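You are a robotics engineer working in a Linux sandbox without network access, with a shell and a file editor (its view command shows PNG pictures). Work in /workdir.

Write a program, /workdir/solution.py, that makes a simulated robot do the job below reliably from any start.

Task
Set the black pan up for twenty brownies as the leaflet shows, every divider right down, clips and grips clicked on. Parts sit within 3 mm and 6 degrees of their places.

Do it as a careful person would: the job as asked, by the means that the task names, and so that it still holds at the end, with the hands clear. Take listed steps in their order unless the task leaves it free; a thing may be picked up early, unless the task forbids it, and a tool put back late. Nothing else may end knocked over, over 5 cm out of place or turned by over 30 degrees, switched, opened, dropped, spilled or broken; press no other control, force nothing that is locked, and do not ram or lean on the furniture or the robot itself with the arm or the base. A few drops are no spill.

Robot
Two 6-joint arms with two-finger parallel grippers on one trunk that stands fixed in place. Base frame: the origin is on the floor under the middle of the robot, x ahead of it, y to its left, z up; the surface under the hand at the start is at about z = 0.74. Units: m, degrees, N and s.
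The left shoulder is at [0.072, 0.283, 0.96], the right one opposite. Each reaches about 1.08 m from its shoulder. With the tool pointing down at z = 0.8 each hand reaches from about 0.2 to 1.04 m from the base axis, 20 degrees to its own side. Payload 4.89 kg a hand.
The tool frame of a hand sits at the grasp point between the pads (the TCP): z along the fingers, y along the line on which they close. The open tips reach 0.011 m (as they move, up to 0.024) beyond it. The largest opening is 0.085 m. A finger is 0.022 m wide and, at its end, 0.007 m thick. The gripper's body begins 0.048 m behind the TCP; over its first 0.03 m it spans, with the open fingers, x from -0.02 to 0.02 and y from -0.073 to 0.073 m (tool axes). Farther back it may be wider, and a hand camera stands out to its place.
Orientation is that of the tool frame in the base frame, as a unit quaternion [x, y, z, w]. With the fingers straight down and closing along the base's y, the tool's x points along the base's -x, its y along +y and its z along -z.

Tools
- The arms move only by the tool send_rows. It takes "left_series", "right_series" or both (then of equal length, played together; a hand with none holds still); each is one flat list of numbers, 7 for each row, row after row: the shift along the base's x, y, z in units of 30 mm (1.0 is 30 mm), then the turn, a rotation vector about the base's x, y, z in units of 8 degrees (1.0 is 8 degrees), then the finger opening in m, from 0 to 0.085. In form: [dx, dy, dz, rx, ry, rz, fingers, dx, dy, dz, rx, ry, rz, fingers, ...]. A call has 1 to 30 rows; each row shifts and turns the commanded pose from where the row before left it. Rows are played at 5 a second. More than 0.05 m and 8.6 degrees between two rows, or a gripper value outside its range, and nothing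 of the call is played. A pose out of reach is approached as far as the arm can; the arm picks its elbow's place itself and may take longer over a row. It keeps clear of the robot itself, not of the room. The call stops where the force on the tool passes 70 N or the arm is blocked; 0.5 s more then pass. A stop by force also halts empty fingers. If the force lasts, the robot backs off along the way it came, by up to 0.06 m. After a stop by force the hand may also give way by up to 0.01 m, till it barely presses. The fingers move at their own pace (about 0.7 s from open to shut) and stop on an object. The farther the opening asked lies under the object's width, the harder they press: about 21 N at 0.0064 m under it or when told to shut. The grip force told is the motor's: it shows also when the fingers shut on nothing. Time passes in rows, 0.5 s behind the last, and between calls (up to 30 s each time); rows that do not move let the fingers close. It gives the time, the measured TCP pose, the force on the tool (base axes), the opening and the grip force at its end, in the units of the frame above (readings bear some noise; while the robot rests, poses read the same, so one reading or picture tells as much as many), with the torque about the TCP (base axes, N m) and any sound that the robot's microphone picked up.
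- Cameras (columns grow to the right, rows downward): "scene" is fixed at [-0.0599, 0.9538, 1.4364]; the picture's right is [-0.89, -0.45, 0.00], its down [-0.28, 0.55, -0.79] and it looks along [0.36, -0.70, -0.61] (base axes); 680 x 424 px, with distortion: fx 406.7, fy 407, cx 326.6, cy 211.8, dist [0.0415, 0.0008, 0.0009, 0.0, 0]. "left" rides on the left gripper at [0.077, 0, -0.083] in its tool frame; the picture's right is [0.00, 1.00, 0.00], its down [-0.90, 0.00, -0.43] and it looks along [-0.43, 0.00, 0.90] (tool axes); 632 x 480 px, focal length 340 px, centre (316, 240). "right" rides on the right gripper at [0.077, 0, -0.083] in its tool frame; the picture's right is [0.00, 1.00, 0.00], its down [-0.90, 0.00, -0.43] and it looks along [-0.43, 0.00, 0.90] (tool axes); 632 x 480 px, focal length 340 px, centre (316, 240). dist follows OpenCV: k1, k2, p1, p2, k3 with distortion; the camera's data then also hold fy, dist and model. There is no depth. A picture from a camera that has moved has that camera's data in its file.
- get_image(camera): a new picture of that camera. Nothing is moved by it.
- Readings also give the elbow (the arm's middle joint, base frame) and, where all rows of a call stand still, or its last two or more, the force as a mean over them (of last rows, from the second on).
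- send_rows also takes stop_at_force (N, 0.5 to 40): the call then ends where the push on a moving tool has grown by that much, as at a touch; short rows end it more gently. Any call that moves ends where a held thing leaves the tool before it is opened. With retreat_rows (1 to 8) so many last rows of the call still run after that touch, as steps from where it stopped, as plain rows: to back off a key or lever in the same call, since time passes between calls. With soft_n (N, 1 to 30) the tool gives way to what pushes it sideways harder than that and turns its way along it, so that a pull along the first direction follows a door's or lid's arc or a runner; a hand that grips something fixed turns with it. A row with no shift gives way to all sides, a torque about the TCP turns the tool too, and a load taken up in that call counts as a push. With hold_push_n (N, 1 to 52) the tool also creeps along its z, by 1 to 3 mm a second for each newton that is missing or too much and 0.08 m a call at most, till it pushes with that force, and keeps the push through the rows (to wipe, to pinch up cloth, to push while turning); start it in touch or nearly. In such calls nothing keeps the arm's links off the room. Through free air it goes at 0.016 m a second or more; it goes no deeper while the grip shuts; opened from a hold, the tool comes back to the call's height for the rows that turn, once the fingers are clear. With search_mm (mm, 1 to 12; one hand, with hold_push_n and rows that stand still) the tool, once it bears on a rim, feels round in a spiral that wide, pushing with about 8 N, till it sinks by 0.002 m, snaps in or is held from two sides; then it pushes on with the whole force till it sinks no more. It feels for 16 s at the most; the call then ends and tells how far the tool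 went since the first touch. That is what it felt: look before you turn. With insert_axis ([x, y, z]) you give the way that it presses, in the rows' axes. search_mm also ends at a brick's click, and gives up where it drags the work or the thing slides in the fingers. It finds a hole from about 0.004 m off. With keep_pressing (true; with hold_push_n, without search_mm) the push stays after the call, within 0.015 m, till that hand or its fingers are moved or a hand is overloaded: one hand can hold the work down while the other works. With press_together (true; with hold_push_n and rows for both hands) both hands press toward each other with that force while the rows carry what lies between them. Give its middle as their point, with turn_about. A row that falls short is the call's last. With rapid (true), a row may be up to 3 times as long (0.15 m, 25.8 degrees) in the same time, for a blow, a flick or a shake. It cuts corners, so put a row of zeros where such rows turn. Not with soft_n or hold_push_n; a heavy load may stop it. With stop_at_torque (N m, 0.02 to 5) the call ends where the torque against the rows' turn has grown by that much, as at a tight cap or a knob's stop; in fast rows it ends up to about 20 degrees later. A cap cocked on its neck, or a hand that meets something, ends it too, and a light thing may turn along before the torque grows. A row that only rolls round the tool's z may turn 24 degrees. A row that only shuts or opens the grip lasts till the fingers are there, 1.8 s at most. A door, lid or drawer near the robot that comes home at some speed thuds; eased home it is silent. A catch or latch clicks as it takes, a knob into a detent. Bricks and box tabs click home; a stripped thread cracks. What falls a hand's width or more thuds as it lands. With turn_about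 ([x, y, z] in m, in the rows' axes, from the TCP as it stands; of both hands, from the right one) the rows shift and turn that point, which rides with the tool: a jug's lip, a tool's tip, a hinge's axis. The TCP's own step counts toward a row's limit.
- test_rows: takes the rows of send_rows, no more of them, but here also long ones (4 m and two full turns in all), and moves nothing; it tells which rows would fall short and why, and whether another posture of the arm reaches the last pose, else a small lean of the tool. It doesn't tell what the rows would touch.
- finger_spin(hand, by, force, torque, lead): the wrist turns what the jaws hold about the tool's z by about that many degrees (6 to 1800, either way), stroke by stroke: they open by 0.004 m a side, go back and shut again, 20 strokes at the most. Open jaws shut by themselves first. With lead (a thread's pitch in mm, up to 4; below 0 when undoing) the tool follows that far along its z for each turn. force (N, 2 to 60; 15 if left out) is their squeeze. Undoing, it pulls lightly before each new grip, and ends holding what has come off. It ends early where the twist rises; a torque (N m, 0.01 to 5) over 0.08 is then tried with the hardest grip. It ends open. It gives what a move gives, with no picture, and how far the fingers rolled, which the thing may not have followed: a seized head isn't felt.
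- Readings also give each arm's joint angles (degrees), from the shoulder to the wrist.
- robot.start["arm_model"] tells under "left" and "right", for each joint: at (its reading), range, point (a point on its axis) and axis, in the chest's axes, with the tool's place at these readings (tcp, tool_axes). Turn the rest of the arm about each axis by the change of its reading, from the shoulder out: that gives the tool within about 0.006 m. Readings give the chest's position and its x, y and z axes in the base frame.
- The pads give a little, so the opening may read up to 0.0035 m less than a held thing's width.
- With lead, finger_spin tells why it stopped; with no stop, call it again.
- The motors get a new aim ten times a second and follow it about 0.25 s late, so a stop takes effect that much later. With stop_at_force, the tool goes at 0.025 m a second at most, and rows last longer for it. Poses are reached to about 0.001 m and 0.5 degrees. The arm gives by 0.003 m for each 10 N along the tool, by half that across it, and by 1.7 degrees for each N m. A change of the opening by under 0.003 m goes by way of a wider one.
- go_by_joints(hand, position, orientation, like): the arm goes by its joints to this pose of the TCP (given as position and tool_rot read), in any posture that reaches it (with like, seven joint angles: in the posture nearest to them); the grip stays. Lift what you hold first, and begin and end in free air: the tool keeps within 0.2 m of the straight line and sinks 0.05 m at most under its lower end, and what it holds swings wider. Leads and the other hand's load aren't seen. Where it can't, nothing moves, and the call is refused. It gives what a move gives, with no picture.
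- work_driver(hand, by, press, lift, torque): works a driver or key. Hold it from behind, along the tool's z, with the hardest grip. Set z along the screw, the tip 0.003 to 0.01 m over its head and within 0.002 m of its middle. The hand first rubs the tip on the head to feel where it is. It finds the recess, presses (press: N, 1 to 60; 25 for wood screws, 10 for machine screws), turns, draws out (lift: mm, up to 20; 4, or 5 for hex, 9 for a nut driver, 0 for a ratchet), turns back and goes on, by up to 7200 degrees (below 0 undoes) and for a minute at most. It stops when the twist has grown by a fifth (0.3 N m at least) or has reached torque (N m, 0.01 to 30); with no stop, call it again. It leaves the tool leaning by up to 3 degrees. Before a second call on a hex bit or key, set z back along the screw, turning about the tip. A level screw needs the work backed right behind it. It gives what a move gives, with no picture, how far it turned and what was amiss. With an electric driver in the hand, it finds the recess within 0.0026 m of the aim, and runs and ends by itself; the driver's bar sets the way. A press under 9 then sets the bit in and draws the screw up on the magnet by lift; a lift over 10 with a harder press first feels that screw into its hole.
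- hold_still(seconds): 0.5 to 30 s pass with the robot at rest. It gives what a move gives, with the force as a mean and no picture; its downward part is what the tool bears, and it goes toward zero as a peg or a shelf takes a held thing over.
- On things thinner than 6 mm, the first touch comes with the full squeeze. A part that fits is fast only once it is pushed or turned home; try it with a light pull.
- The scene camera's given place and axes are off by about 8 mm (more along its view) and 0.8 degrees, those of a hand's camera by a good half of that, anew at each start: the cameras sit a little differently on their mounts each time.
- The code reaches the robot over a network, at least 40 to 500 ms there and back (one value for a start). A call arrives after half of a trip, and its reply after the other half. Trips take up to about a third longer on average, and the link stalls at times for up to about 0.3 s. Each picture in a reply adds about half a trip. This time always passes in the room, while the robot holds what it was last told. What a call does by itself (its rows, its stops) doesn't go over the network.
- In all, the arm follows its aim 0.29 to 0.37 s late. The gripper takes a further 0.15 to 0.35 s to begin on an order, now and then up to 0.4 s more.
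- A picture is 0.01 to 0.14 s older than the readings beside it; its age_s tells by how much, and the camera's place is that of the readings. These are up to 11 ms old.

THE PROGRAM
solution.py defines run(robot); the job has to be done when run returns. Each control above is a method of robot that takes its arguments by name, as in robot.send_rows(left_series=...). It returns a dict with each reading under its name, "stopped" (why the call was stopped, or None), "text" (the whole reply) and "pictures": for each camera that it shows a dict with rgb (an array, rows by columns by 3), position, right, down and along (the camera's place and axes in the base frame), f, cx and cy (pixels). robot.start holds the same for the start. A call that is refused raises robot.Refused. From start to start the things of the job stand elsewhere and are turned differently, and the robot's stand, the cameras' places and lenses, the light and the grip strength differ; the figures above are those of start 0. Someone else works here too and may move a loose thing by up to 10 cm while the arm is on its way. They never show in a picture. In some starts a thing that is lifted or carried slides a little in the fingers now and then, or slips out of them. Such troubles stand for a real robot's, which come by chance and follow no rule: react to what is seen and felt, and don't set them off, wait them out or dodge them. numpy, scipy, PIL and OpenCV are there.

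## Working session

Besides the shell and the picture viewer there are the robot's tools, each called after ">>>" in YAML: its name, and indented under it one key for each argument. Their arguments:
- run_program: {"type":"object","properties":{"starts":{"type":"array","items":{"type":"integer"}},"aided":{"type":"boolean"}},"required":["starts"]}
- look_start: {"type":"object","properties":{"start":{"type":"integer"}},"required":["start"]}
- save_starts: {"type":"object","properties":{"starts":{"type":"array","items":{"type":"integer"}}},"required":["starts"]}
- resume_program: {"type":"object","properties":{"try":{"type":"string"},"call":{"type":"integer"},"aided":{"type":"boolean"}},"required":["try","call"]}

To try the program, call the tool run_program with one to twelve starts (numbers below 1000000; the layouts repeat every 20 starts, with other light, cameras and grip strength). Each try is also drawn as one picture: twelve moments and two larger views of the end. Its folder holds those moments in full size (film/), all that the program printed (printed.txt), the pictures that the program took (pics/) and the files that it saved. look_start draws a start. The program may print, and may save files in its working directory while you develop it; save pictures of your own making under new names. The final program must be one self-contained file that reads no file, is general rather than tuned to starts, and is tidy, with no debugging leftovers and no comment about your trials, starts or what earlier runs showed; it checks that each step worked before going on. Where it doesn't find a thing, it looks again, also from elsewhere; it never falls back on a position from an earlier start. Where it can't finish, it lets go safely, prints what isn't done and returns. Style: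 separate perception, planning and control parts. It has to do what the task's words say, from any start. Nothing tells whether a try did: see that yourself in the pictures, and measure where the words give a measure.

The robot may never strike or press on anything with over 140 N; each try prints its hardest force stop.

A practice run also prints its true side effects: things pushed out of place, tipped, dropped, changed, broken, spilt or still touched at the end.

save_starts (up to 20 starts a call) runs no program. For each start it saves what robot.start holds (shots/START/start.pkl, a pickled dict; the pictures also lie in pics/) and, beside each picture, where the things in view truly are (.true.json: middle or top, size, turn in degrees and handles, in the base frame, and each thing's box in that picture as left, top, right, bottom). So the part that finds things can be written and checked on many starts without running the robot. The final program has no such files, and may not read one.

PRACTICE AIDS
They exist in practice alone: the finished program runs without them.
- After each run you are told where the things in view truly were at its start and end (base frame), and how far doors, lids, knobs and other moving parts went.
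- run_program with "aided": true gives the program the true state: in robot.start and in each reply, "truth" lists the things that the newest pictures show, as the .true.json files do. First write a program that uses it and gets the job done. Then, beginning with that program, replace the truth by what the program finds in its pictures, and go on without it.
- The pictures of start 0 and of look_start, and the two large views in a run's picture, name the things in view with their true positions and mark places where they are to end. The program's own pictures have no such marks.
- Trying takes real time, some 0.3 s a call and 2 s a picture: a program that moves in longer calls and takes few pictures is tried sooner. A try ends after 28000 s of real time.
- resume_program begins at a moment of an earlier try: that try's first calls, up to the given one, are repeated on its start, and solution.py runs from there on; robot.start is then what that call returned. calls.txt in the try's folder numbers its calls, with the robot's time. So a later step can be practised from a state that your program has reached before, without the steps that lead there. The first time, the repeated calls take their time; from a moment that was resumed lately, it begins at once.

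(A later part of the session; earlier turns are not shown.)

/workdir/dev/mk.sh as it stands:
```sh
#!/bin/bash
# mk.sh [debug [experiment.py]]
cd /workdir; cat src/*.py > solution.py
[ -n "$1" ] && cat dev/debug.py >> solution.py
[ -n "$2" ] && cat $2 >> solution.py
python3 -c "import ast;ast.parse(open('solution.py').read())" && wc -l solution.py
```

```bash
cd /workdir; cat src/b_perception.py
```

```text
# ======================================================================================
# Perception
# ======================================================================================

CAMERA_TILT = 25.5
CAMERA_IN_TOOL = pose(0.077, 0, -0.083, pitch=-CAMERA_TILT) @ pose(yaw=90)
ORIENTATIONS = 8
HIDDEN_SLITS = 0.08
MIRRORED = 0.9


def freedom(x, y, z, roll, pitch, yaw):
    """How far a pose may be off along (mm) and about (degrees) its own axes."""
    return np.r_[np.array([x, y, z]) * MM, np.radians([roll, pitch, yaw])]


STANDING = freedom(20, 20, 0.01, 0.005, 0.005, 20)
ANY_WAY = freedom(20, 20, 20, 20, 20, 20)
BARELY = freedom(0.7, 0.7, 0.3, 0.1, 0.1, 0.3)
IN_ITS_BASE = freedom(2, 2, 0.01, 0.005, 0.005, 1)
IN_THE_FINGERS = freedom(8, 0.7, 8, 1, 6, 0.5)
MOUNT_PLAY = freedom(4, 4, 4, 0.5, 0.5, 0.5)


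def orientation(along):
    """Which of the orientations an edge has that runs this way in a picture."""
    return np.round(np.arctan2(along[..., 0], -along[..., 1]) * ORIENTATIONS / np.pi).astype(int) % ORIENTATIONS


class Camera:
    """What is learnt about one hand's camera: its seat on the mount and its colour of the table."""

    def __init__(self):
        self.mount = np.eye(4)
        self.white = None


class View:
    """One picture of a hand's camera, with the pose of the tool that took it."""

    def __init__(self, camera, picture, tcp, opening, other_hand):
        self.camera = camera
        self.focal = np.array([picture['f'], picture.get('fy', picture['f'])])
        self.centre = np.array([picture['cx'], picture['cy']]) - 0.5
        rgb = np.asarray(picture['rgb'], np.float32)
        if picture.get('dist') is not None:
            matrix = np.array([[self.focal[0], 0, self.centre[0]], [0, self.focal[1], self.centre[1]], [0, 0, 1]])
            rgb = cv2.undistort(rgb, matrix, np.array(picture['dist'], float))
        axes = Rotation.from_matrix(np.array([picture['right'], picture['down'], picture['along']]).T)
        self.tool = pose(*tcp)
        self.tool[:3, :3] = axes.as_matrix() @ CAMERA_IN_TOOL[:3, :3].T
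        self.size = np.array(rgb.shape[1::-1])
        self.blind = self._mask([(self.tool, gripper_boxes(opening)[3:]), other_hand])
        if camera.white is None:
            pixels = rgb[~self.blind]
            low, high = np.percentile(pixels.sum(1), (50, 85))
            camera.white = np.median(pixels[(pixels.sum(1) >= low) & (pixels.sum(1) <= high)], axis=0)
        self.rgb = cv2.GaussianBlur(rgb, (0, 0), 0.5) / camera.white
        self.familiar = np.zeros((ORIENTATIONS, *self.size[::-1]), np.uint8)
        self._signals, self._responses = {}, {}

    @property
    def eye(self):
        return self.tool @ CAMERA_IN_TOOL @ self.camera.mount

    def project(self, points):
        local = apply(inverse(self.eye), points)
        return local[..., :2] / np.maximum(local[..., 2:], 1e-3) * self.focal + self.centre, local[..., 2]

    def rays(self, pixels):
        return np.c_[(pixels - self.centre) / self.focal, np.ones(len(pixels))] @ self.eye[:3, :3].T

    def shows(self, pixels, depths, border=4):
        inside = (depths > 0.02) & (pixels > border).all(-1) & (pixels < self.size - 1 - border).all(-1)
        return inside & ~self.at(self.blind, pixels)

    def at(self, image, pixels, *layer):
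        index = np.clip(pixels + 0.5, 0, self.size - 1).astype(np.int32)
        return image[(*layer, index[..., 1], index[..., 0])]

    def _mask(self, bodies, margin=4):
        mask = np.zeros(self.size[::-1], np.uint8)
        for frame, boxes in bodies:
            for points in corners(boxes):
                pixels, depths = self.project(apply(frame, points))
                if (depths > 0.005).sum() >= 3:
                    cv2.fillConvexPoly(mask, cv2.convexHull(pixels[depths > 0.005].astype(np.int32)), 1)
        return cv2.dilate(mask, np.ones((2 * margin + 1,) * 2, np.uint8)) > 0

    def discount(self, others):
        """Keeps the edges of things whose places are known out of later searches."""
        self.familiar[:], self._responses = 0, {}
        for shape, frame in others:
            pixels, depths = self.project(apply(frame, shape.lines))
            for ends in pixels[(depths > 0.02).all(1)]:
                for layer in orientation(ends[1] - ends[0]) + np.arange(-1, 2):
                    cv2.line(self.familiar[layer % ORIENTATIONS], *np.rint(ends).astype(int), 1, 4)

    def signal(self, colour):
        """An image that is high on things of this colour. Steel mirrors, so it has none of its own."""
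        if colour not in self._signals:
            r, g, b = np.moveaxis(self.rgb, 2, 0)
            excess = {'teal': (g, r), 'red': (r, g), 'brass': (g, b), 'wood': (r, b)}
            if colour in excess:
                more, less = excess[colour]
                image = np.clip((more - less) / (more + less + 0.1) / 0.3, 0, 1)[..., None]
            else:
                image = 1 - self.rgb.mean(2, keepdims=True) if colour == 'black' else self.rgb
            self._signals[colour] = np.ascontiguousarray(image, np.float32)
        return self._signals[colour]

    def likeness(self, colour):
        """From 0 to 1, how much each pixel looks like the colour."""
        key = 'like ' + colour
        if key not in self._signals:
            r, g, b = np.moveaxis(cv2.GaussianBlur(self.rgb, (0, 0), 1.0), 2, 0)
            light = (r + g + b) / 3
            grey = np.maximum(np.abs(r - b), np.abs(r - g)) / (light + 0.15) < 0.25
            wood = (r > 1.35 * b + 0.02) & (r < 1.75 * g)
            self._signals[key] = {
                'black': grey & (light < 0.45),
                'steel': np.maximum(grey, MIRRORED * wood) * (light > 0.22),
                'ink': light < 0.8 * cv2.dilate(light, np.ones((41, 41), np.uint8)),
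                'teal': (g > 1.25 * r + 0.02) & (b > 1.15 * r),
                'red': (r > 1.6 * g + 0.03) & (b > 0.55 * g),
                'brass': (g > 1.5 * b + 0.02) & (r > g) & (r < 1.6 * g),
                'wood': wood,
            }[colour].astype(np.float32)
        return self._signals[key]

    def edge_strength(self, colour, reach, pixels, along):
        """From 0 to 1, how strongly edges that run `along` show within `reach` of the pixels."""
        if (colour, reach) not in self._responses:
            image = cv2.GaussianBlur(self.signal(colour), (0, 0), 0.8).reshape(*self.size[::-1], -1)
            gy, gx = np.gradient(image, axis=(0, 1))
            best = (gx ** 2 + gy ** 2).argmax(2)[..., None]
            gx, gy = (np.take_along_axis(g, best, 2)[..., 0] for g in (gx, gy))
            strength = np.clip(np.hypot(gx, gy) / (0.03 if colour in ('steel', 'ink') else 0.08), 0, 1) * ~self.blind
            direction = np.arctan2(gy, gx)
            disc = cv2.getStructuringElement(cv2.MORPH_ELLIPSE, (2 * reach - 1,) * 2)
            layers = [strength * np.cos(direction - k * np.pi / ORIENTATIONS) ** 16 * (1 - 0.8 * self.familiar[k])
                      for k in range(ORIENTATIONS)]
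            layers = [cv2.GaussianBlur(cv2.dilate(np.float32(layer), disc), (0, 0), reach / 2) for layer in layers]
            self._responses[colour, reach] = np.rint(255 * np.array(layers)).astype(np.uint8)
        return self.at(self._responses[colour, reach], pixels, orientation(along)) / np.float32(255)


def contour(view, shape, frame, others):
    """The points of the shape's edges at which, in this view, it ends against something else.

    Gives the points (shape's frame), their pixels, and the normals that point off the shape.
    """
    points = apply(frame, shape.points)
    pixels, depths = view.project(points)
    along = view.project(points + shape.directions @ frame[:3, :3].T * MM)[0] - pixels
    length = np.linalg.norm(along, axis=1)
    keep = view.shows(pixels, depths) & (length * depths > 0.3 * MM * view.focal[0])
    index, pixels, depths = np.flatnonzero(keep), pixels[keep], depths[keep]
    normals = along[keep][:, ::-1] * [-1, 1] / length[keep, None]

    def depth(boxes, where, offset):
        rays = view.rays(pixels + offset * normals) @ where[:3, :3]
        return first_hit(apply(inverse(where), view.eye[:3, 3]), rays, boxes)

    plus, minus = depth(shape.boxes, frame, 0.1), depth(shape.boxes, frame, -0.1)
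    normals = np.where((plus > minus)[:, None], normals, -normals)
    keep = (np.abs(np.minimum(plus, minus) - depths) < 2 * MM) & np.isinf(np.maximum(plus, minus))
    index, pixels, depths, normals = index[keep], pixels[keep], depths[keep], normals[keep]
    keep = np.isinf(depth(shape.boxes, frame, 2.0))
    for other, where in others:
        keep &= np.minimum(depth(other.boxes, where, 1.5), depth(other.boxes, where, -1.5)) > depths - 1.5 * MM
    return shape.points[index[keep]], pixels[keep], normals[keep]


def edge_offsets(view, colour, pixels, normals, reach):
    """How far along each normal the picture's edge lies (NaN for none); near and strong edges win."""
    step = 0.25
    offsets = np.arange(-reach - 1.25, reach + 1.3, step)
    sideways = normals[:, ::-1] * [-1, 1]
    profile = 0
    for shift in (-1.5, 0, 1.5):
        grid = (pixels[:, None] + offsets[:, None] * normals[:, None] + shift * sideways[:, None]).astype(np.float32)
        values = cv2.remap(view.signal(colour), grid, None, cv2.INTER_CUBIC, borderMode=cv2.BORDER_REPLICATE)
        profile = profile + values.reshape(len(pixels), len(offsets), -1) / 3
    drop = profile[:, :-6] - profile[:, 6:]
    slope = np.sqrt((drop ** 2).mean(2)) if colour == 'steel' else np.maximum(drop[..., 0], 0)
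    offsets = offsets[4:-4]
    before, here, after = slope[:, :-2], slope[:, 1:-1], slope[:, 2:]
    peak = (here >= before) & (here > after) & (here > (0.025 if colour == 'steel' else 0.06))
    merit = np.where(peak, np.sqrt(here) * np.exp(-(offsets / reach) ** 2), 0)
    rows, best = np.arange(len(pixels)), merit.argmax(1)
    a, b, c = before[rows, best], here[rows, best], after[rows, best]
    summit = offsets[best] + step / 2 * (a - c) / np.minimum(a - 2 * b + c, -1e-9)
    return np.where(merit[rows, best] > 0, summit, np.nan)


class Fit:
    """A fitted pose, the share of the expected edge points that show, their number, and its uncertainty."""

    def __init__(self, frame, support, count, spread):
        self.pose, self.support, self.count, self.spread = frame, support, count, spread

    def holds(self, support=0.6, count=30):
        return self.support >= support and self.count >= count


def fit(views, shape, frame, play=STANDING, others=(), reaches=(8, 5, 3, 2, 2), calibrate=False):
    """Moves the shape till its contour lies on the pictures' edges.

    With `calibrate` the cameras' mounts are fitted along with it.
    """
    cameras = list({id(view.camera): view.camera for view in views}.values()) if calibrate else []
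    prior = 1 / np.concatenate([play, [0.4]] + [MOUNT_PLAY] * len(cameras)) ** 2
    guess, swell, support, count, information = frame, 0.0, 0.0, 0, np.diag(prior)
    for reach in reaches:
        matches, count = [], 0
        for view in views:
            points, pixels, normals = contour(view, shape, frame, others)
            if len(points):
                offsets = edge_offsets(view, shape.colour, pixels + swell * normals, normals, reach) + swell
                found = np.isfinite(offsets)
                matches.append((view, points[found], (pixels + offsets[:, None] * normals)[found], normals[found]))
                count += len(points)
        if sum(len(match[1]) for match in matches) < 6:
            return Fit(guess, 0.0, count, play)
        for _ in range(4):
            rows, misses = [], []
            for view, points, targets, normals in matches:
                local = apply(inverse(view.eye) @ frame, points)
                pull = normals * view.focal / local[:, 2:]
                pull = np.c_[pull, -(pull * local[:, :2]).sum(1) / local[:, 2]]
                on_shape = pull @ view.eye[:3, :3].T @ frame[:3, :3]
                on_mount = -np.c_[pull, np.cross(local, pull)]
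                rows.append(np.hstack([on_shape, np.cross(points, on_shape), np.ones((len(points), 1))]
                                      + [on_mount * (camera is view.camera) for camera in cameras]))
                misses.append(((targets - view.project(apply(frame, points))[0]) * normals).sum(1) - swell)
            rows, misses = np.vstack(rows), np.concatenate(misses)
            weights = 0.5 / (1 + (misses / max(0.5, reach / 4)) ** 2)
            state = np.concatenate([untwist(inverse(guess) @ frame), [swell]] + [untwist(c.mount) for c in cameras])
            information = rows.T @ (rows * weights[:, None]) + np.diag(prior)
            step = np.linalg.solve(information, rows.T @ (weights * misses) - prior * state)
            frame, swell = frame @ twist(step[:6]), float(np.clip(swell + step[6], -1.2, 1.2))
            for camera, change in zip(cameras, step[7:].reshape(-1, 6)):
                camera.mount = camera.mount @ twist(change)
        support = (np.abs(misses) < 1.2).sum() / count
    return Fit(frame, support, count, np.sqrt(np.diag(np.linalg.inv(information))[:6]))


def rate(views, shape, frames, reach):
    """For many poses at once, how well the shape's colour and outline show there (0 to 1)."""
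    points, directions = shape.outline
    scores = []

    def project(view, chunk, model):
        relative = (inverse(view.eye) @ chunk).astype(np.float32)
        local = model.astype(np.float32) @ relative[:, :3, :3].transpose(0, 2, 1) + relative[:, None, :3, 3]
        pixels = local[..., :2] / np.maximum(local[..., 2:], 1e-3) * np.float32(view.focal) + np.float32(view.centre)
        return pixels, view.shows(pixels, local[..., 2])

    for chunk in np.array_split(frames, 1 + len(frames) // 3000):
        total = count = 0
        for view in views:
            pixels, seen = project(view, chunk, shape.patches)
            likeness = view.at(view.likeness(shape.colour), pixels)
            total, count = total + (likeness * seen).sum(1), count + seen.sum(1)
        score = (total + 0.2) / (count + 0.5)
        likely = score > 0.4
        total = count = 0
        for view in views:
            pixels, seen = project(view, chunk[likely], points)
            along = project(view, chunk[likely], points + directions * 5 * MM)[0] - pixels
            strength = view.edge_strength(shape.colour, reach, pixels, along)
            total, count = total + (strength * seen).sum(1), count + seen.sum(1)
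        score[likely] *= total / np.maximum(count + 4, 0.7 * len(points))
        scores.append(score * likely)
    return np.concatenate(scores)


def distinct(frames, scores, shape, number, apart, allowed=None):
    """The best-rated poses that differ from each other; half a turn makes no difference."""
    extent = np.diag(shape.size) / 2
    chosen = []
    for index in np.argsort(-scores)[:3000]:
        middle, axes = apply(frames[index], shape.middle), extent @ frames[index][:3, :3].T
        differences = (np.linalg.norm(middle - m) + np.linalg.norm([axes - a, axes + a], axis=2).min(0).max()
                       for _, m, a in chosen)
        if all(difference > apart for difference in differences) and (allowed is None or allowed(frames[index])):
            chosen.append((index, middle, axes))
            if len(chosen) == number:
                break
    return frames[[index for index, _, _ in chosen]]


def climb(views, shape, frame, play, random):
    """Improves a pose by trying ever smaller changes. Gives the pose and its rating."""
    free = (play > freedom(1, 1, 1, 1, 1, 1)) * np.r_[[1.0] * 3, np.minimum(1 / shape.size.max() * 2, [40] * 3)]
    for reach, size in ((6, 6 * MM), (6, 4 * MM), (4, 3 * MM), (2, 2 * MM), (2, 1 * MM)):
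        steps = random.normal(size=(40 * np.count_nonzero(free), 6)) * free * size
        steps[0] = 0
        changes = np.tile(np.eye(4), (len(steps), 1, 1))
        changes[:, :3, :3], changes[:, :3, 3] = Rotation.from_rotvec(steps[:, 3:]).as_matrix(), steps[:, :3]
        scores = rate(views, shape, frame @ changes, reach)
        frame = frame @ changes[scores.argmax()]
    return frame, scores.max()


def search(views, shape, frames, play=STANDING, others=(), number=8, allowed=None):
    """Looks for the shape at and near these poses. Gives (rating, fit) pairs, the best first."""
    if not len(frames):
        return []
    random, found = np.random.default_rng(0), []
    for frame in distinct(frames, rate(views, shape, frames, 6), shape, number, 0.02, allowed):
        frame, _ = climb(views, shape, frame, play, random)
        result = fit(views, shape, frame, play, others, reaches=(4, 3, 2, 2))
        found.append((rate(views, shape, result.pose[None], 2)[0], result))
    return sorted(found, key=lambda pair: -pair[0] * pair[1].support)


def standing_poses(views, shape, centre, radius, turn=180):
    """Upright poses on the table round a place, wherever the views show some of the shape's colour."""
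    size = shape.size.max()
    step = np.clip(size / 20, 5 * MM, 12 * MM)
    line = np.arange(-radius, radius + step / 2, step)
    places = np.stack(np.meshgrid(line + centre[0], line + centre[1], [TABLE_Z]), -1).reshape(-1, 3)
    likely = np.zeros(len(places), bool)
    for view in views:
        pixels, depths = view.project(places + [0, 0, shape.patches[:, 2].mean()])
        near = cv2.dilate(view.likeness(shape.colour), np.ones((5, 5), np.uint8))
        likely |= view.shows(pixels, depths) & (view.at(near, pixels) > 0) | (size > 0.1) & view.at(view.blind, pixels)
    turns = np.array([pose(yaw=yaw) for yaw in np.arange(0, turn, np.degrees(2 * step / size))])
    frames = np.tile(turns, (likely.sum(), 1, 1))
    frames[:, :3, 3] = np.repeat(places[likely], len(turns), axis=0)
    return frames


def straight_edges(views, colour, centre, radius, number=60):
    """Straight edges in space near a place that several views agree on, as pairs of end points."""
    heights = TABLE_Z + np.arange(0, 0.12, 0.006)
    lows, highs = (grid.ravel() for grid in np.meshgrid(*[np.arange(len(heights))] * 2))
    shares = np.linspace(0.1, 0.9, 7)[:, None]
    found = []
    for source in views:
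        image = np.clip(source.signal(colour).mean(2) * 170, 0, 255).astype(np.uint8)
        segments = cv2.createLineSegmentDetector().detect(image)[0]
        for ends in () if segments is None else segments.reshape(-1, 2, 2):
            length, rays, eye = np.linalg.norm(ends[1] - ends[0]), source.rays(ends), source.eye[:3, 3]
            known = source.at(source.familiar, ends[0] + (ends[1] - ends[0]) * shares, orientation(ends[1] - ends[0]))
            if length < 18 or rays[:, 2].max() > -0.2 or known.mean() > 0.7:
                continue
            first, last = (eye + np.outer(heights - eye[2], ray / ray[2]) for ray in rays)
            if np.linalg.norm((first[5] + last[5])[:2] / 2 - centre[:2]) > radius:
                continue
            points, score = first[lows, None] * (1 - shares) + last[highs, None] * shares, 0
            for view in views:
                pixels, depths = view.project(points)
                strength = view.edge_strength(colour, 2, pixels, pixels[:, -1:] - pixels[:, :1])
                score = score + np.where(view.shows(pixels, depths), strength, 0.3).mean(1)
            best = (score - 0.01 * np.abs(lows - highs)).argmax()
            found.append((score[best] + length / 400, first[lows[best]], last[highs[best]]))
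    return [ends for _, *ends in sorted(found, key=lambda edge: -edge[0])[:number]]


def fallen_poses(views, shape, centre, radius):
    """Poses of a part, lying any way round a place, that put one of its long edges on an edge in the views."""
    frames, rolls = [np.empty((0, 4, 4))], range(-40, 41, 4) if shape is INSERT else range(0, 360, 15)
    for ends in straight_edges(views, shape.colour, centre, radius + shape.size[0] / 4):
        for first, last in (ends, ends[::-1]) if shape is INSERT else (ends,):
            x, y, z = last - first
            line = pose(*(first + last) / 2, np.degrees(np.arctan2(y, x)), np.degrees(np.arctan2(-z, np.hypot(x, y))))
            slack = max(0.005, shape.size[0] - np.linalg.norm(last - first)) / 2
            rolled = np.array([line @ pose(roll=roll) for roll in rolls])
            shifts = np.linspace(-slack, slack, 3 + int(slack / 0.006))
            frames += [rolled @ pose(shift, shape.high[1]) for shift in shifts]
    frames = np.concatenate(frames)
    return frames[np.linalg.norm(frames[:, :2, 3] - centre[:2], axis=1) < radius]


def slit_contrast(views, shape, frame):
    """How clearly the notches or the groove show where this pose has them; None if they face away."""
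    contrasts = []
    for view in views:
        pixels, depths = view.project(apply(frame, shape.slits))
        to_eye = apply(inverse(frame), view.eye[:3, 3])
        facing = abs(to_eye[1]) if shape in DIVIDERS else -to_eye[2]
        seen = view.shows(pixels, depths).all(1) & view.at(view.likeness(shape.colour), pixels[:, ::2]).all(1)
        if facing > 0.3 * np.linalg.norm(to_eye) and seen.any():
            before, middle, after = np.log(view.at(view.rgb, pixels[seen]) + 0.05).transpose(1, 0, 2)
            ridge = np.abs(middle - (before + after) / 2) - np.abs(before - after) / 2
            contrasts.append(np.maximum(ridge, 0).mean())
    return np.mean(contrasts) if contrasts else None


def right_way_round(views, world, thing, frame):
    """Of the fits that fill about the same space, the one that rests best and has its slits where they show."""
    shape, candidates = thing.shape, []
    for roll in (0, 180) if shape in DIVIDERS else (0, 90, 180, 270):
        rolled = frame @ pose(*shape.middle, roll=roll) @ pose(*-shape.middle)
        result = fit(views, shape, rolled, ANY_WAY, world.others(thing), reaches=(4, 3, 2, 2))
        contrast = slit_contrast(views, shape, result.pose)
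        unrest = abs(world.clearance(shape.boxes, result.pose, thing)) / 0.025 if shape in BLOCKS else 0
        candidates.append(((HIDDEN_SLITS if contrast is None else contrast) + 0.5 * result.support - unrest, result))
    return max(candidates, key=lambda pair: pair[0])[1]


def best_fit(views, shape, frame, play, others):
    """The best fit near a pose that may be a centimetre off."""
    fits = [fit(views, shape, frame, play, others, reaches=(4, 3, 2, 2))]
    if fits[0].support < 0.85:
        fits += [fit(views, shape, frame, play, others, reaches=(12, 8, 5, 3, 2, 2))]
        fits += [result for _, result in search(views, shape, frame[None], play, others)]
    return max(fits, key=lambda result: result.support)


def recognise(views, world, thing, frames, play):
    """The fit, at or near one of these poses, at which the thing shows and can rest; None if there is none.

    A clip or a grip may overlap what it rests on by the depth of its groove; the pan is unmistakable anywhere.
    """
    def rests(frame, slack=4 * MM):
        overlap = {CLIP: 9 * MM, GRIP: 9 * MM, PAN: np.inf}.get(thing.shape, 4 * MM)
        clearance = world.clearance(thing.shape.boxes, frame, thing)
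        return frame[0, 3] > TABLE_NEAR_EDGE and -overlap - slack < clearance < 5 * MM + slack

    for rating, result in search(views, thing.shape, frames, play, world.others(thing), 10, rests):
        if rating > 0.2 and result.holds() and rests(result.pose, 0):
            return result
    return None


def standing_pose(views, world, thing, centre, radius):
    """The pose of a thing that stands on the table round a place; None if it doesn't show."""
    result = recognise(views, world, thing, standing_poses(views, thing.shape, centre, radius), STANDING)
    return result and result.pose


def any_pose(views, world, thing, centre, radius, likely=()):
    """The pose of a part that lies any way round a place; None if it doesn't show.

    One of the `likely` poses, or standing on the table, is preferred where it fits about as well.
    """
    shape, others = thing.shape, world.others(thing)
    for view in views:
        view.discount(others)
    frames = np.concatenate([poses(views, shape, centre, radius) for poses in (fallen_poses, standing_poses)])
    result = recognise(views, world, thing, frames, ANY_WAY)
    if result is None:
        return None
    if shape is not INSERT:
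        result = right_way_round(views, world, thing, result.pose)
    upright = pose(*result.pose[:2, 3], TABLE_Z, heading(result.pose))
    for frame, play in [(frame, BARELY) for frame in likely] + [(upright, STANDING)]:
        frame = nearest_turn(frame, result.pose)
        if distance(frame, result.pose) < 0.012 and angle(frame, result.pose) < 15:
            simple = fit(views, shape, frame, play, others, reaches=(3, 2, 2))
            if simple.support > result.support - 0.1:
                return simple.pose if play is STANDING else frame
    return result.pose


def leaflet_pose(views):
    """Where the leaflet stands, facing the robot; None if it doesn't show."""
    frames = np.array([pose(x, y, TABLE_Z, yaw) for x, y, yaw in itertools.product(
        np.arange(0.55, 1.05, 0.015), np.arange(-0.25, 0.55, 0.015), np.arange(-114, -65, 6))])
    random = np.random.default_rng(0)
    found = [climb(views, LEAFLET, frame, STANDING, random)
             for frame in distinct(frames, rate(views, LEAFLET, frames, 6), LEAFLET, 4, 0.04)]
    frame, rating = max(found, key=lambda pair: pair[1])
    return frame if rating > 0.45 else None


def brassiness(views, frame):
    """How much brass shows where a short divider at this pose would be."""
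    shares = []
    for view in views:
        pixels, depths = view.project(apply(frame, SHORT.patches))
        shares += list(view.at(view.likeness('brass'), pixels)[view.shows(pixels, depths)])
    return np.mean(shares) if shares else 0.0
```

>>> run_program:
  starts: [206,207,208,209,210,211]

```text
start 206: the program ran to its end; ended at 755 s after 490 calls; force stops 0; side effects: none; picture: runs/043_start206/film.png
truly, at the start (base frame, m): square-cornered baking pan middle [0.551, 0.18, 0.768], turned -87.0 degrees; lifting insert middle [0.511, 0.532, 0.78], turned 73.0 degrees; long divider middle [0.589, -0.156, 0.768], turned -85.0 degrees; long divider middle [0.622, -0.152, 0.768], turned -85.0 degrees; long divider middle [0.654, -0.149, 0.768], turned -85.0 degrees; short divider middle [0.457, -0.168, 0.768], turned -85.0 degrees; short divider middle [0.49, -0.165, 0.768], turned -85.0 degrees; short divider middle [0.523, -0.162, 0.768], turned -85.0 degrees; short divider middle [0.556, -0.159, 0.768], turned -85.0 degrees; rim clip middle [0.359, 0.198, 0.748], turned -157.0 degrees; handle grip middle [0.343, 0.299, 0.749], turned -7.0 degrees; rim clip middle [0.396, 0.027, 0.748], turned 89.0 degrees; handle grip middle [0.32, -0.024, 0.749], turned 7.0 degrees; strip holder middle [0.556, -0.159, 0.751], turned -85.0 degrees; leaflet middle [0.792, 0.211, 0.873], turned -96.0 degrees
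truly, at the end (base frame, m): square-cornered baking pan middle [0.55, 0.18, 0.768], turned -87.0 degrees; lifting insert middle [0.55, 0.18, 0.787], turned 93.0 degrees; long divider middle [0.504, 0.178, 0.77], turned -87.0 degrees; long divider middle [0.55, 0.18, 0.77], turned -87.0 degrees; long divider middle [0.596, 0.183, 0.77], turned -87.0 degrees; short divider middle [0.546, 0.249, 0.77], turned -177.0 degrees; short divider middle [0.549, 0.203, 0.77], turned -177.0 degrees; short divider middle [0.551, 0.157, 0.77], turned -177.0 degrees; short divider middle [0.554, 0.111, 0.77], turned -177.0 degrees; rim clip middle [0.455, 0.175, 0.799], turned 93.0 degrees; handle grip middle [0.542, 0.332, 0.797], turned -87.0 degrees; rim clip middle [0.646, 0.186, 0.799], turned 93.0 degrees; handle grip middle [0.559, 0.028, 0.797], turned -87.0 degrees
Setback: the long divider slipped out of the fingers
The pan is set up.

start 207: the program ran to its end; ended at 1158 s after 731 calls; force stops 0; side effects: none; picture: runs/043_start207/film.png
truly, at the start (base frame, m): square-cornered baking pan middle [0.553, 0.136, 0.768], turned -94.0 degrees; lifting insert middle [0.543, 0.542, 0.78], turned 89.0 degrees; long divider middle [0.623, -0.188, 0.768], turned -84.0 degrees; long divider middle [0.656, -0.184, 0.768], turned -84.0 degrees; long divider middle [0.689, -0.18, 0.768], turned -84.0 degrees; short divider middle [0.492, -0.202, 0.768], turned -84.0 degrees; short divider middle [0.525, -0.199, 0.768], turned -84.0 degrees; short divider middle [0.558, -0.195, 0.768], turned -84.0 degrees; short divider middle [0.59, -0.191, 0.768], turned -84.0 degrees; rim clip middle [0.348, 0.175, 0.748], turned -168.0 degrees; handle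 grip middle [0.388, 0.307, 0.749], turned -18.0 degrees; rim clip middle [0.345, 0.104, 0.748], turned -57.0 degrees; handle grip middle [0.337, 0.0, 0.749], turned 1.0 degrees; leaflet middle [0.79, 0.207, 0.873], turned -93.0 degrees; strip holder middle [0.59, -0.191, 0.751], turned -84.0 degrees
truly, at the end (base frame, m): square-cornered baking pan middle [0.553, 0.136, 0.768], turned -94.0 degrees; lifting insert middle [0.553, 0.136, 0.787], turned 86.0 degrees; long divider middle [0.507, 0.14, 0.77], turned -94.0 degrees; long divider middle [0.554, 0.136, 0.77], turned -94.0 degrees; long divider middle [0.6, 0.133, 0.77], turned -94.0 degrees; short divider middle [0.558, 0.205, 0.77], turned 175.0 degrees; short divider middle [0.555, 0.159, 0.77], turned 176.0 degrees; short divider middle [0.551, 0.113, 0.77], turned 176.0 degrees; short divider middle [0.548, 0.067, 0.77], turned 176.0 degrees; rim clip middle [0.457, 0.143, 0.799], turned 86.0 degrees; handle grip middle [0.388, 0.307, 0.749], turned -18.0 degrees; rim clip middle [0.423, 0.622, 0.748], turned 45.0 degrees; handle grip middle [0.337, 0.0, 0.749], turned 1.0 degrees
Setback: the pan is nowhere to be seen
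Setback: the insert is not where it was
Setback: the rim clip does not go in
Setback: the rim clip has to be taken afresh
Setback: the rim clip is not where it was
Setback: the rim clip is not where it was
Setback: the rim clip is not where it was
Setback: the rim clip is not where it was
Setback: the rim clip is not where it was
Setback: the rim clip is not where it was
Setback: the rim clip is not where it was
Setback: the rim clip is not where it was
Setback: the rim clip is not where it was
Setback: the rim clip is not where it was
Not done: rim clip, handle grip, handle grip

start 208: the program ran to its end; ended at 860 s after 516 calls; force stops 0; side effects: none; picture: runs/043_start208/film.png
truly, at the start (base frame, m): square-cornered baking pan middle [0.475, 0.224, 0.768], turned -81.0 degrees; lifting insert middle [0.429, 0.635, 0.78], turned -123.0 degrees; long divider middle [0.454, -0.115, 0.768], turned -79.0 degrees; long divider middle [0.487, -0.109, 0.768], turned -79.0 degrees; long divider middle [0.519, -0.102, 0.768], turned -79.0 degrees; short divider middle [0.325, -0.141, 0.768], turned -79.0 degrees; short divider middle [0.357, -0.135, 0.768], turned -79.0 degrees; short divider middle [0.39, -0.128, 0.768], turned -79.0 degrees; short divider middle [0.422, -0.122, 0.768], turned -79.0 degrees; rim clip middle [0.259, 0.251, 0.748], turned -120.0 degrees; handle grip middle [0.277, 0.401, 0.749], turned 65.0 degrees; rim clip middle [0.264, 0.13, 0.748], turned -61.0 degrees; handle grip middle [0.246, 0.048, 0.749], turned 87.0 degrees; strip holder middle [0.422, -0.122, 0.751], turned -79.0 degrees; leaflet middle [0.723, 0.181, 0.873], turned -89.0 degrees
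truly, at the end (base frame, m): square-cornered baking pan middle [0.475, 0.224, 0.768], turned -81.0 degrees; lifting insert middle [0.476, 0.225, 0.787], turned -81.0 degrees; long divider middle [0.521, 0.232, 0.77], turned -81.0 degrees; long divider middle [0.431, 0.218, 0.77], turned -81.0 degrees; long divider middle [0.476, 0.226, 0.77], turned -81.0 degrees; short divider middle [0.465, 0.293, 0.77], turned -171.0 degrees; short divider middle [0.473, 0.248, 0.77], turned -171.0 degrees; short divider middle [0.48, 0.202, 0.77], turned -171.0 degrees; short divider middle [0.486, 0.157, 0.77], turned -171.0 degrees; rim clip middle [0.38, 0.21, 0.799], turned -81.0 degrees; handle grip middle [0.452, 0.375, 0.797], turned 99.0 degrees; rim clip middle [0.57, 0.239, 0.799], turned -82.0 degrees; handle grip middle [0.498, 0.074, 0.797], turned 99.0 degrees
Setback: the handle grip cannot be put in as it is held
Setback: the handle grip cannot be put in as it is held
The pan is set up.

start 209: the program ran to its end; ended at 706 s after 419 calls; force stops 0; side effects: none; picture: runs/043_start209/film.png
truly, at the start (base frame, m): square-cornered baking pan middle [0.444, 0.137, 0.768], turned -97.0 degrees; lifting insert middle [0.462, 0.461, 0.78], turned 179.0 degrees; long divider middle [0.526, -0.206, 0.768], turned -84.0 degrees; long divider middle [0.559, -0.203, 0.768], turned -84.0 degrees; long divider middle [0.592, -0.199, 0.768], turned -84.0 degrees; short divider middle [0.395, -0.219, 0.768], turned -84.0 degrees; short divider middle [0.428, -0.216, 0.768], turned -84.0 degrees; short divider middle [0.461, -0.213, 0.768], turned -84.0 degrees; short divider middle [0.493, -0.209, 0.768], turned -84.0 degrees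; rim clip middle [0.251, 0.21, 0.748], turned -50.0 degrees; handle grip middle [0.246, 0.302, 0.749], turned -71.0 degrees; rim clip middle [0.232, 0.128, 0.748], turned 178.0 degrees; handle grip middle [0.337, -0.1, 0.749], turned 1.0 degrees; strip holder middle [0.493, -0.209, 0.751], turned -84.0 degrees; leaflet middle [0.737, 0.163, 0.873], turned -86.0 degrees
truly, at the end (base frame, m): square-cornered baking pan middle [0.443, 0.137, 0.768], turned -98.0 degrees; lifting insert middle [0.443, 0.137, 0.787], turned 82.0 degrees; long divider middle [0.398, 0.143, 0.77], turned -98.0 degrees; long divider middle [0.444, 0.138, 0.77], turned -98.0 degrees; long divider middle [0.489, 0.131, 0.77], turned -98.0 degrees; short divider middle [0.453, 0.205, 0.77], turned 172.0 degrees; short divider middle [0.446, 0.16, 0.77], turned 172.0 degrees; short divider middle [0.435, 0.069, 0.77], turned 172.0 degrees; short divider middle [0.441, 0.114, 0.77], turned 172.0 degrees; rim clip middle [0.348, 0.15, 0.799], turned -98.0 degrees; handle grip middle [0.463, 0.288, 0.797], turned -98.0 degrees; rim clip middle [0.538, 0.124, 0.799], turned 82.0 degrees; handle grip middle [0.423, -0.014, 0.797], turned -98.0 degrees
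The pan is set up.

start 210: the program ran to its end; ended at 668 s after 447 calls; force stops 0; side effects: none; picture: runs/043_start210/film.png
truly, at the start (base frame, m): square-cornered baking pan middle [0.497, 0.207, 0.768], turned -91.0 degrees; lifting insert middle [0.484, 0.579, 0.78], turned -170.0 degrees; long divider middle [0.615, -0.153, 0.768], turned -83.0 degrees; long divider middle [0.648, -0.149, 0.768], turned -83.0 degrees; long divider middle [0.681, -0.145, 0.768], turned -83.0 degrees; short divider middle [0.484, -0.168, 0.768], turned -83.0 degrees; short divider middle [0.517, -0.164, 0.768], turned -83.0 degrees; short divider middle [0.55, -0.16, 0.768], turned -83.0 degrees; short divider middle [0.582, -0.157, 0.768], turned -83.0 degrees; rim clip middle [0.354, 0.266, 0.748], turned -110.0 degrees; handle grip middle [0.431, 0.423, 0.749], turned 96.0 degrees; rim clip middle [0.309, 0.162, 0.748], turned -17.0 degrees; handle grip middle [0.369, -0.059, 0.749], turned 143.0 degrees; strip holder middle [0.582, -0.157, 0.751], turned -83.0 degrees; leaflet middle [0.737, 0.237, 0.873], turned -87.0 degrees
truly, at the end (base frame, m): square-cornered baking pan middle [0.496, 0.207, 0.768], turned -91.0 degrees; lifting insert middle [0.497, 0.207, 0.787], turned 89.0 degrees; long divider middle [0.543, 0.205, 0.77], turned -91.0 degrees; long divider middle [0.496, 0.206, 0.77], turned -91.0 degrees; long divider middle [0.451, 0.207, 0.77], turned -91.0 degrees; short divider middle [0.495, 0.137, 0.77], turned 179.0 degrees; short divider middle [0.497, 0.23, 0.77], turned 179.0 degrees; short divider middle [0.498, 0.276, 0.77], turned 179.0 degrees; short divider middle [0.496, 0.184, 0.77], turned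 179.0 degrees; rim clip middle [0.4, 0.209, 0.799], turned -91.0 degrees; handle grip middle [0.5, 0.359, 0.797], turned 88.0 degrees; rim clip middle [0.592, 0.205, 0.799], turned -91.0 degrees; handle grip middle [0.493, 0.054, 0.797], turned 89.0 degrees
The pan is set up.

start 211: the program ran to its end; ended at 828 s after 544 calls; force stops 0; side effects: none; picture: runs/043_start211/film.png
truly, at the start (base frame, m): square-cornered baking pan middle [0.508, 0.161, 0.768], turned -89.0 degrees; lifting insert middle [0.445, 0.518, 0.78], turned -84.0 degrees; long divider middle [0.552, -0.143, 0.768], turned -97.0 degrees; long divider middle [0.585, -0.147, 0.768], turned -97.0 degrees; long divider middle [0.618, -0.151, 0.768], turned -97.0 degrees; short divider middle [0.421, -0.127, 0.768], turned -97.0 degrees; short divider middle [0.454, -0.131, 0.768], turned -97.0 degrees; short divider middle [0.486, -0.135, 0.768], turned -97.0 degrees; short divider middle [0.519, -0.139, 0.768], turned -97.0 degrees; rim clip middle [0.339, 0.252, 0.748], turned 160.0 degrees; handle grip middle [0.313, 0.342, 0.749], turned 85.0 degrees; rim clip middle [0.333, 0.155, 0.748], turned 64.0 degrees; handle grip middle [0.347, -0.108, 0.749], turned 12.0 degrees; strip holder middle [0.519, -0.139, 0.751], turned -97.0 degrees; leaflet middle [0.773, 0.089, 0.873], turned -87.0 degrees
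truly, at the end (base frame, m): square-cornered baking pan middle [0.508, 0.161, 0.768], turned -89.0 degrees; lifting insert middle [0.508, 0.16, 0.787], turned -89.0 degrees; long divider middle [0.462, 0.16, 0.77], turned -89.0 degrees; long divider middle [0.508, 0.161, 0.77], turned -89.0 degrees; long divider middle [0.554, 0.161, 0.77], turned -89.0 degrees; short divider middle [0.508, 0.184, 0.77], turned -179.0 degrees; short divider middle [0.509, 0.137, 0.77], turned -179.0 degrees; short divider middle [0.509, 0.091, 0.77], turned -179.0 degrees; short divider middle [0.508, 0.23, 0.77], turned -179.0 degrees; rim clip middle [0.604, 0.162, 0.799], turned 91.0 degrees; handle grip middle [0.505, 0.313, 0.797], turned 91.0 degrees; rim clip middle [0.412, 0.159, 0.799], turned 91.0 degrees; handle grip middle [0.51, 0.008, 0.797], turned -89.0 degrees
Setback: the handle grip cannot be put in as it is held
Setback: the handle grip cannot be put in as it is held
Setback: the handle grip cannot be put in as it is held
The pan is set up.
```

```bash
cd /workdir; ls runs/043_start207 runs/043_start207/pics | head -40; ls runs/043_start207/pics | wc -l; cat runs/043_start207/printed.txt; cmp solution.py <(cat src/*.py) && echo clean; cp solution.py dev/sol_043.py
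```

```text
runs/043_start207:
calls.txt
film
film.png
pics
printed.txt
solution.py

runs/043_start207/pics:
000_left.json
000_left.png
000_right.json
000_right.png
000_scene.json
000_scene.png
006_left.json
006_left.png
012_right.json
012_right.png
016_right.json
016_right.png
019_right.json
019_right.png
023_right.json
023_right.png
026_right.json
026_right.png
032_left.json
032_left.png
036_left.json
036_left.png
039_left.json
039_left.png
043_left.json
043_left.png
049_right.json
049_right.png
055_left.json
055_left.png
059_left.json
292
Setback: the pan is nowhere to be seen
Setback: the insert is not where it was
Setback: the rim clip does not go in
Setback: the rim clip has to be taken afresh
Setback: the rim clip is not where it was
Setback: the rim clip is not where it was
Setback: the rim clip is not where it was
Setback: the rim clip is not where it was
Setback: the rim clip is not where it was
Setback: the rim clip is not where it was
Setback: the rim clip is not where it was
Setback: the rim clip is not where it was
Setback: the rim clip is not where it was
Setback: the rim clip is not where it was
Not done: rim clip, handle grip, handle grip
clean
```

View /workdir/runs/043_start207/film.png

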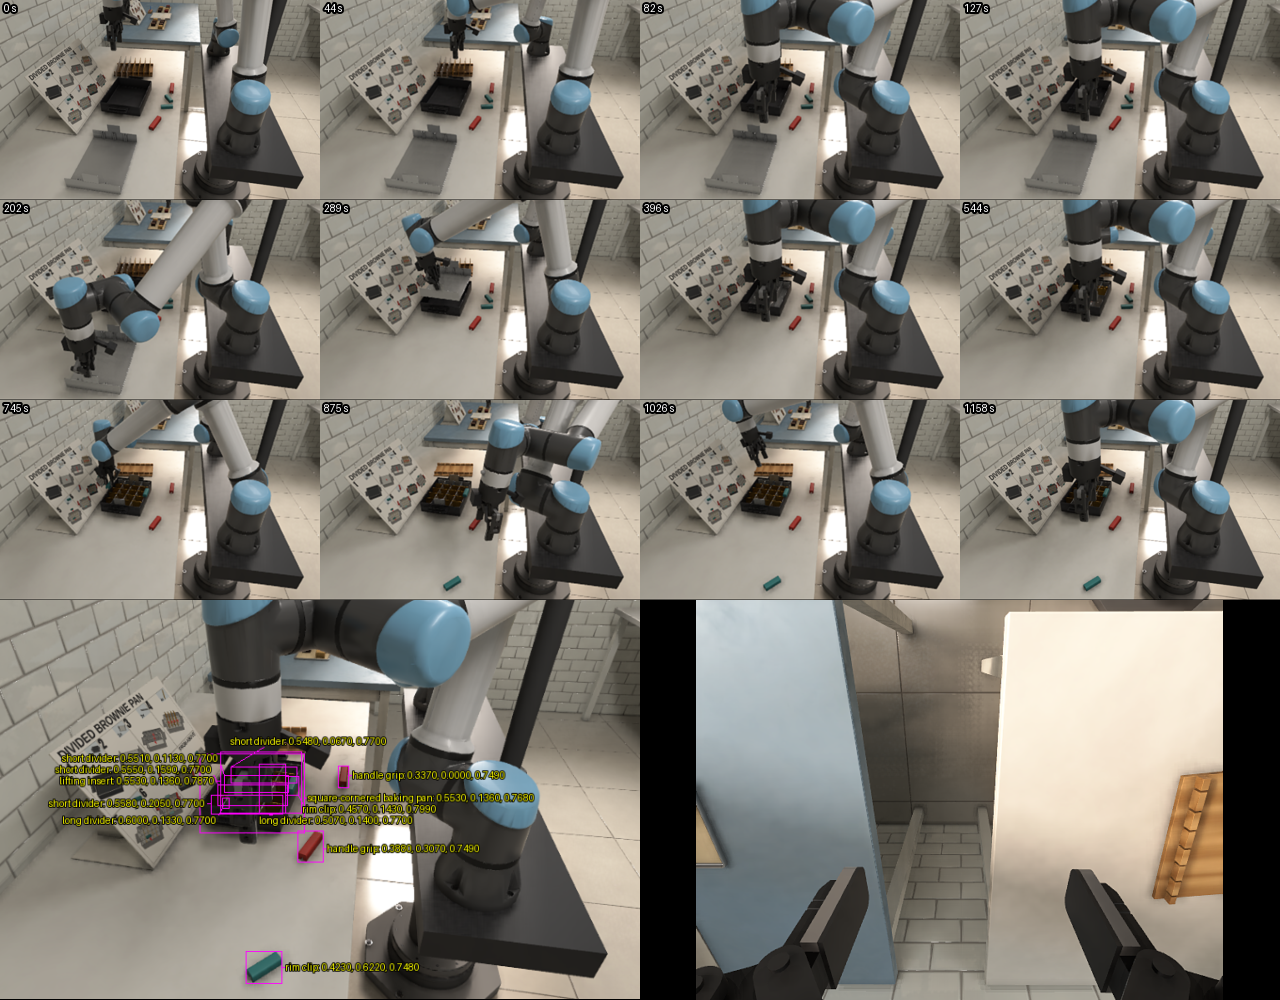

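```bash
cd /workdir; awk '{print}' runs/043_start207/calls.txt | sed -n '455,731p' | awk '{printf "%s:%s:%s  ", $1, $2, substr($4,1,4)} END{print ""}' | fold -w 220; ls runs/043_start207/pics | grep png | tail -95 | tr '\n' ' '; cat dev/mont.py; cat runs/043_start207/pics/006_left.json
```

```text
455:686.7:send  456:689.2:send  457:690.5:send  458:691.6:send  459:692.8:send  460:693.9:send  461:697.3:send  462:698.2:send  463:700.8:send  464:702.1:send  465:703.2:send  466:704.3:send  467:707.7:send  468:709.0:se
nd  469:710.3:send  470:710.5:test  471:714.2:send  472:714.3:get_  473:715.5:test  474:715.7:test  475:718.4:send  476:718.5:get_  477:718.8:test  478:720.7:send  479:721.8:send  480:724.4:send  481:725.7:send  482:725.
9:get_  483:727.9:send  484:728.1:test  485:728.3:test  486:729.8:send  487:733.1:send  488:734.4:send  489:734.5:get_  490:736.2:send  491:737.3:send  492:740.6:send  493:741.5:send  494:744.1:send  495:745.4:send  496:
746.5:send  497:749.3:send  498:750.3:send  499:752.8:send  500:753.9:send  501:755.0:send  502:758.4:send  503:759.4:send  504:761.9:send  505:763.2:send  506:764.3:send  507:765.5:send  508:768.2:send  509:769.1:send  
510:771.6:send  511:772.8:send  512:773.9:send  513:777.2:send  514:778.1:send  515:780.6:send  516:781.9:send  517:783.1:send  518:785.8:send  519:786.8:send  520:789.3:send  521:790.5:send  522:791.8:send  523:793.0:se
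nd  524:794.1:send  525:797.3:send  526:798.2:send  527:800.7:send  528:802.0:send  529:805.4:send  530:805.5:test  531:810.6:send  532:810.8:test  533:816.3:send  534:816.5:get_  535:817.9:test  536:823.0:send  537:823.
2:test  538:823.4:test  539:826.3:send  540:830.6:send  541:832.2:send  542:833.5:send  543:833.6:test  544:838.0:send  545:838.1:get_  546:838.5:test  547:841.9:send  548:842.0:get_  549:842.2:test  550:844.3:send  551:
844.5:get_  552:844.7:test  553:847.8:send  554:847.9:get_  555:848.1:test  556:851.0:send  557:851.2:get_  558:856.8:test  559:861.8:send  560:861.9:get_  561:863.9:test  562:868.4:send  563:868.6:get_  564:868.8:test  
565:872.1:send  566:872.3:get_  567:872.5:test  568:874.6:send  569:874.7:get_  570:874.9:test  571:878.0:send  572:878.2:get_  573:878.4:test  574:881.3:send  575:881.4:get_  576:887.0:test  577:892.6:send  578:892.7:ge
t_  579:894.6:test  580:899.1:send  581:899.3:get_  582:899.5:test  583:902.8:send  584:902.9:get_  585:903.1:test  586:905.3:send  587:905.4:get_  588:905.6:test  589:908.7:send  590:908.9:get_  591:909.1:test  592:912.
0:send  593:912.1:get_  594:918.2:test  595:922.7:send  596:922.8:get_  597:924.9:test  598:929.4:send  599:929.5:get_  600:929.7:test  601:933.2:send  602:933.3:get_  603:933.5:test  604:935.6:send  605:935.8:get_  606:
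936.0:test  607:939.1:send  608:939.3:get_  609:939.5:test  610:942.2:send  611:942.4:get_  612:947.9:test  613:953.0:send  614:953.1:get_  615:954.9:test  616:961.6:send  617:961.8:get_  618:962.0:test  619:968.8:send  
620:972.1:send  621:972.3:get_  622:972.5:test  623:975.8:send  624:976.0:get_  625:976.2:test  626:978.3:send  627:978.4:get_  628:978.6:test  629:981.8:send  630:981.9:get_  631:982.1:test  632:985.0:send  633:985.2:ge
t_  634:992.0:test  635:996.1:send  636:996.2:get_  637:998.1:test  638:1002.6:send  639:1002.7:get_  640:1003.0:test  641:1006.3:send  642:1006.4:get_  643:1006.7:test  644:1008.8:send  645:1008.9:get_  646:1009.1:test 
 647:1012.2:send  648:1012.4:get_  649:1012.6:test  650:1015.5:send  651:1015.7:get_  652:1021.8:test  653:1026.5:send  654:1026.6:get_  655:1028.5:test  656:1033.0:send  657:1033.2:get_  658:1033.4:test  659:1036.7:send
  660:1036.9:get_  661:1037.1:test  662:1039.2:send  663:1039.4:get_  664:1039.6:test  665:1042.7:send  666:1042.8:get_  667:1043.0:test  668:1046.0:send  669:1046.1:get_  670:1052.0:test  671:1057.3:send  672:1057.5:get
_  673:1059.4:test  674:1063.9:send  675:1064.1:get_  676:1064.3:test  677:1067.6:send  678:1067.8:get_  679:1068.0:test  680:1070.1:send  681:1070.2:get_  682:1070.5:test  683:1073.6:send  684:1073.7:get_  685:1073.9:te
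st  686:1076.8:send  687:1077.0:get_  688:1082.4:test  689:1086.7:send  690:1086.8:get_  691:1088.8:test  692:1093.3:send  693:1093.4:get_  694:1093.6:test  695:1096.8:send  696:1096.9:get_  697:1097.1:test  698:1099.2:s
end  699:1099.4:get_  700:1099.6:test  701:1102.7:send  702:1102.9:get_  703:1103.1:test  704:1106.1:send  705:1106.2:get_  706:1112.1:test  707:1117.0:send  708:1117.2:get_  709:1118.8:test  710:1123.3:send  711:1123.5:
get_  712:1123.7:test  713:1126.6:send  714:1126.8:get_  715:1127.0:test  716:1130.3:send  717:1130.4:get_  718:1130.7:test  719:1132.8:send  720:1133.0:get_  721:1133.2:test  722:1136.3:send  723:1136.4:get_  724:1136.7
:test  725:1139.6:send  726:1139.8:get_  727:1146.9:test  728:1152.4:send  729:1152.5:get_  730:1154.4:test  731:1158.2:send  
269_right.png 274_right.png 282_right.png 289_right.png 305_right.png 309_right.png 317_right.png 325_right.png 341_right.png 345_right.png 353_right.png 361_right.png 375_right.png 379_right.png 387_right.png 394_right.png 405_right.png 409_right.png 417_right.png 425_right.png 437_right.png 441_right.png 450_right.png 457_right.png 469_right.png 475_left.png 481_left.png 487_left.png 519_left.png 523_left.png 529_left.png 536_left.png 583_right.png 595_left.png 598_left.png 601_left.png 604_left.png 607_left.png 610_left.png 613_left.png 616_left.png 620_left.png 623_left.png 626_left.png 629_left.png 632_left.png 635_left.png 638_left.png 641_left.png 644_left.png 648_left.png 651_left.png 654_left.png 657_left.png 660_left.png 663_left.png 666_left.png 669_left.png 674_left.png 677_left.png 680_left.png 683_left.png 686_left.png 689_left.png 692_left.png 695_left.png 698_left.png 701_left.png 704_left.png 708_left.png 711_left.png 714_left.png 717_left.png 720_left.png 723_left.png 726_left.png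 729_left.png 732_left.png 735_left.png 738_left.png 741_left.png 745_left.png 748_left.png 751_left.png 754_left.png 757_left.png 760_left.png 763_left.png 766_left.png 769_left.png 772_left.png 775_left.png 778_left.png 782_left.png 785_left.png import cv2,numpy as np,sys
# mont.py dir gamma cols names...
d=sys.argv[1]; gam=float(sys.argv[2]); cols=int(sys.argv[3])
ims=[]
for n in sys.argv[4:]:
    im=cv2.imread(f'{d}/{n}.png')
    if im.shape[1]==632: im=im[::-1,::-1]
    im=cv2.resize((255*(im/255.)**gam).astype(np.uint8),(632,480))
    cv2.putText(im,n,(250,14),0,0.5,(255,0,0),1); ims.append(im)
while len(ims)%cols: ims.append(ims[0]*0)
cv2.imwrite('/workdir/dev/v.png',np.vstack([np.hstack(ims[i:i+cols]) for i in range(0,len(ims),cols)]))
{"position": [0.4721, 0.5007, 1.2202], "right": [-0.0047, 1.0, 0.0032], "down": [1.0, 0.0047, 0.0025], "along": [0.0024, 0.0032, -1.0], "f": 339.5, "cx": 316.0, "cy": 240.0, "age_s": 0.026}
```

```bash
cd /workdir; ls runs/043_start207/pics | grep png | head -52 | tr '\n' ' '; python3 dev/mont.py runs/043_start207/pics 1 3 006_left 012_right 016_right 019_right 023_right 026_right 032_left 036_left 039_left; cp dev/v.png dev/v1.png; python3 dev/mont.py runs/043_start207/pics 1 3 529_left 536_left 583_right 595_left 598_left 601_left 604_left 607_left 610_left; dev/mk.sh d
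```

```text
000_left.png 000_right.png 000_scene.png 006_left.png 012_right.png 016_right.png 019_right.png 023_right.png 026_right.png 032_left.png 036_left.png 039_left.png 043_left.png 049_right.png 055_left.png 059_left.png 066_right.png 069_right.png 073_right.png 076_right.png 082_left.png 086_left.png 089_left.png 093_left.png 096_left.png 102_right.png 106_right.png 110_right.png 113_right.png 116_right.png 122_left.png 126_left.png 129_left.png 132_left.png 138_right.png 142_right.png 148_left.png 156_left.png 162_left.png 165_left.png 168_left.png 171_left.png 175_left.png 179_left.png 183_left.png 189_left.png 213_left.png 230_left.png 236_right.png 245_right.png 252_right.png 269_right.png 1873 solution.py
```

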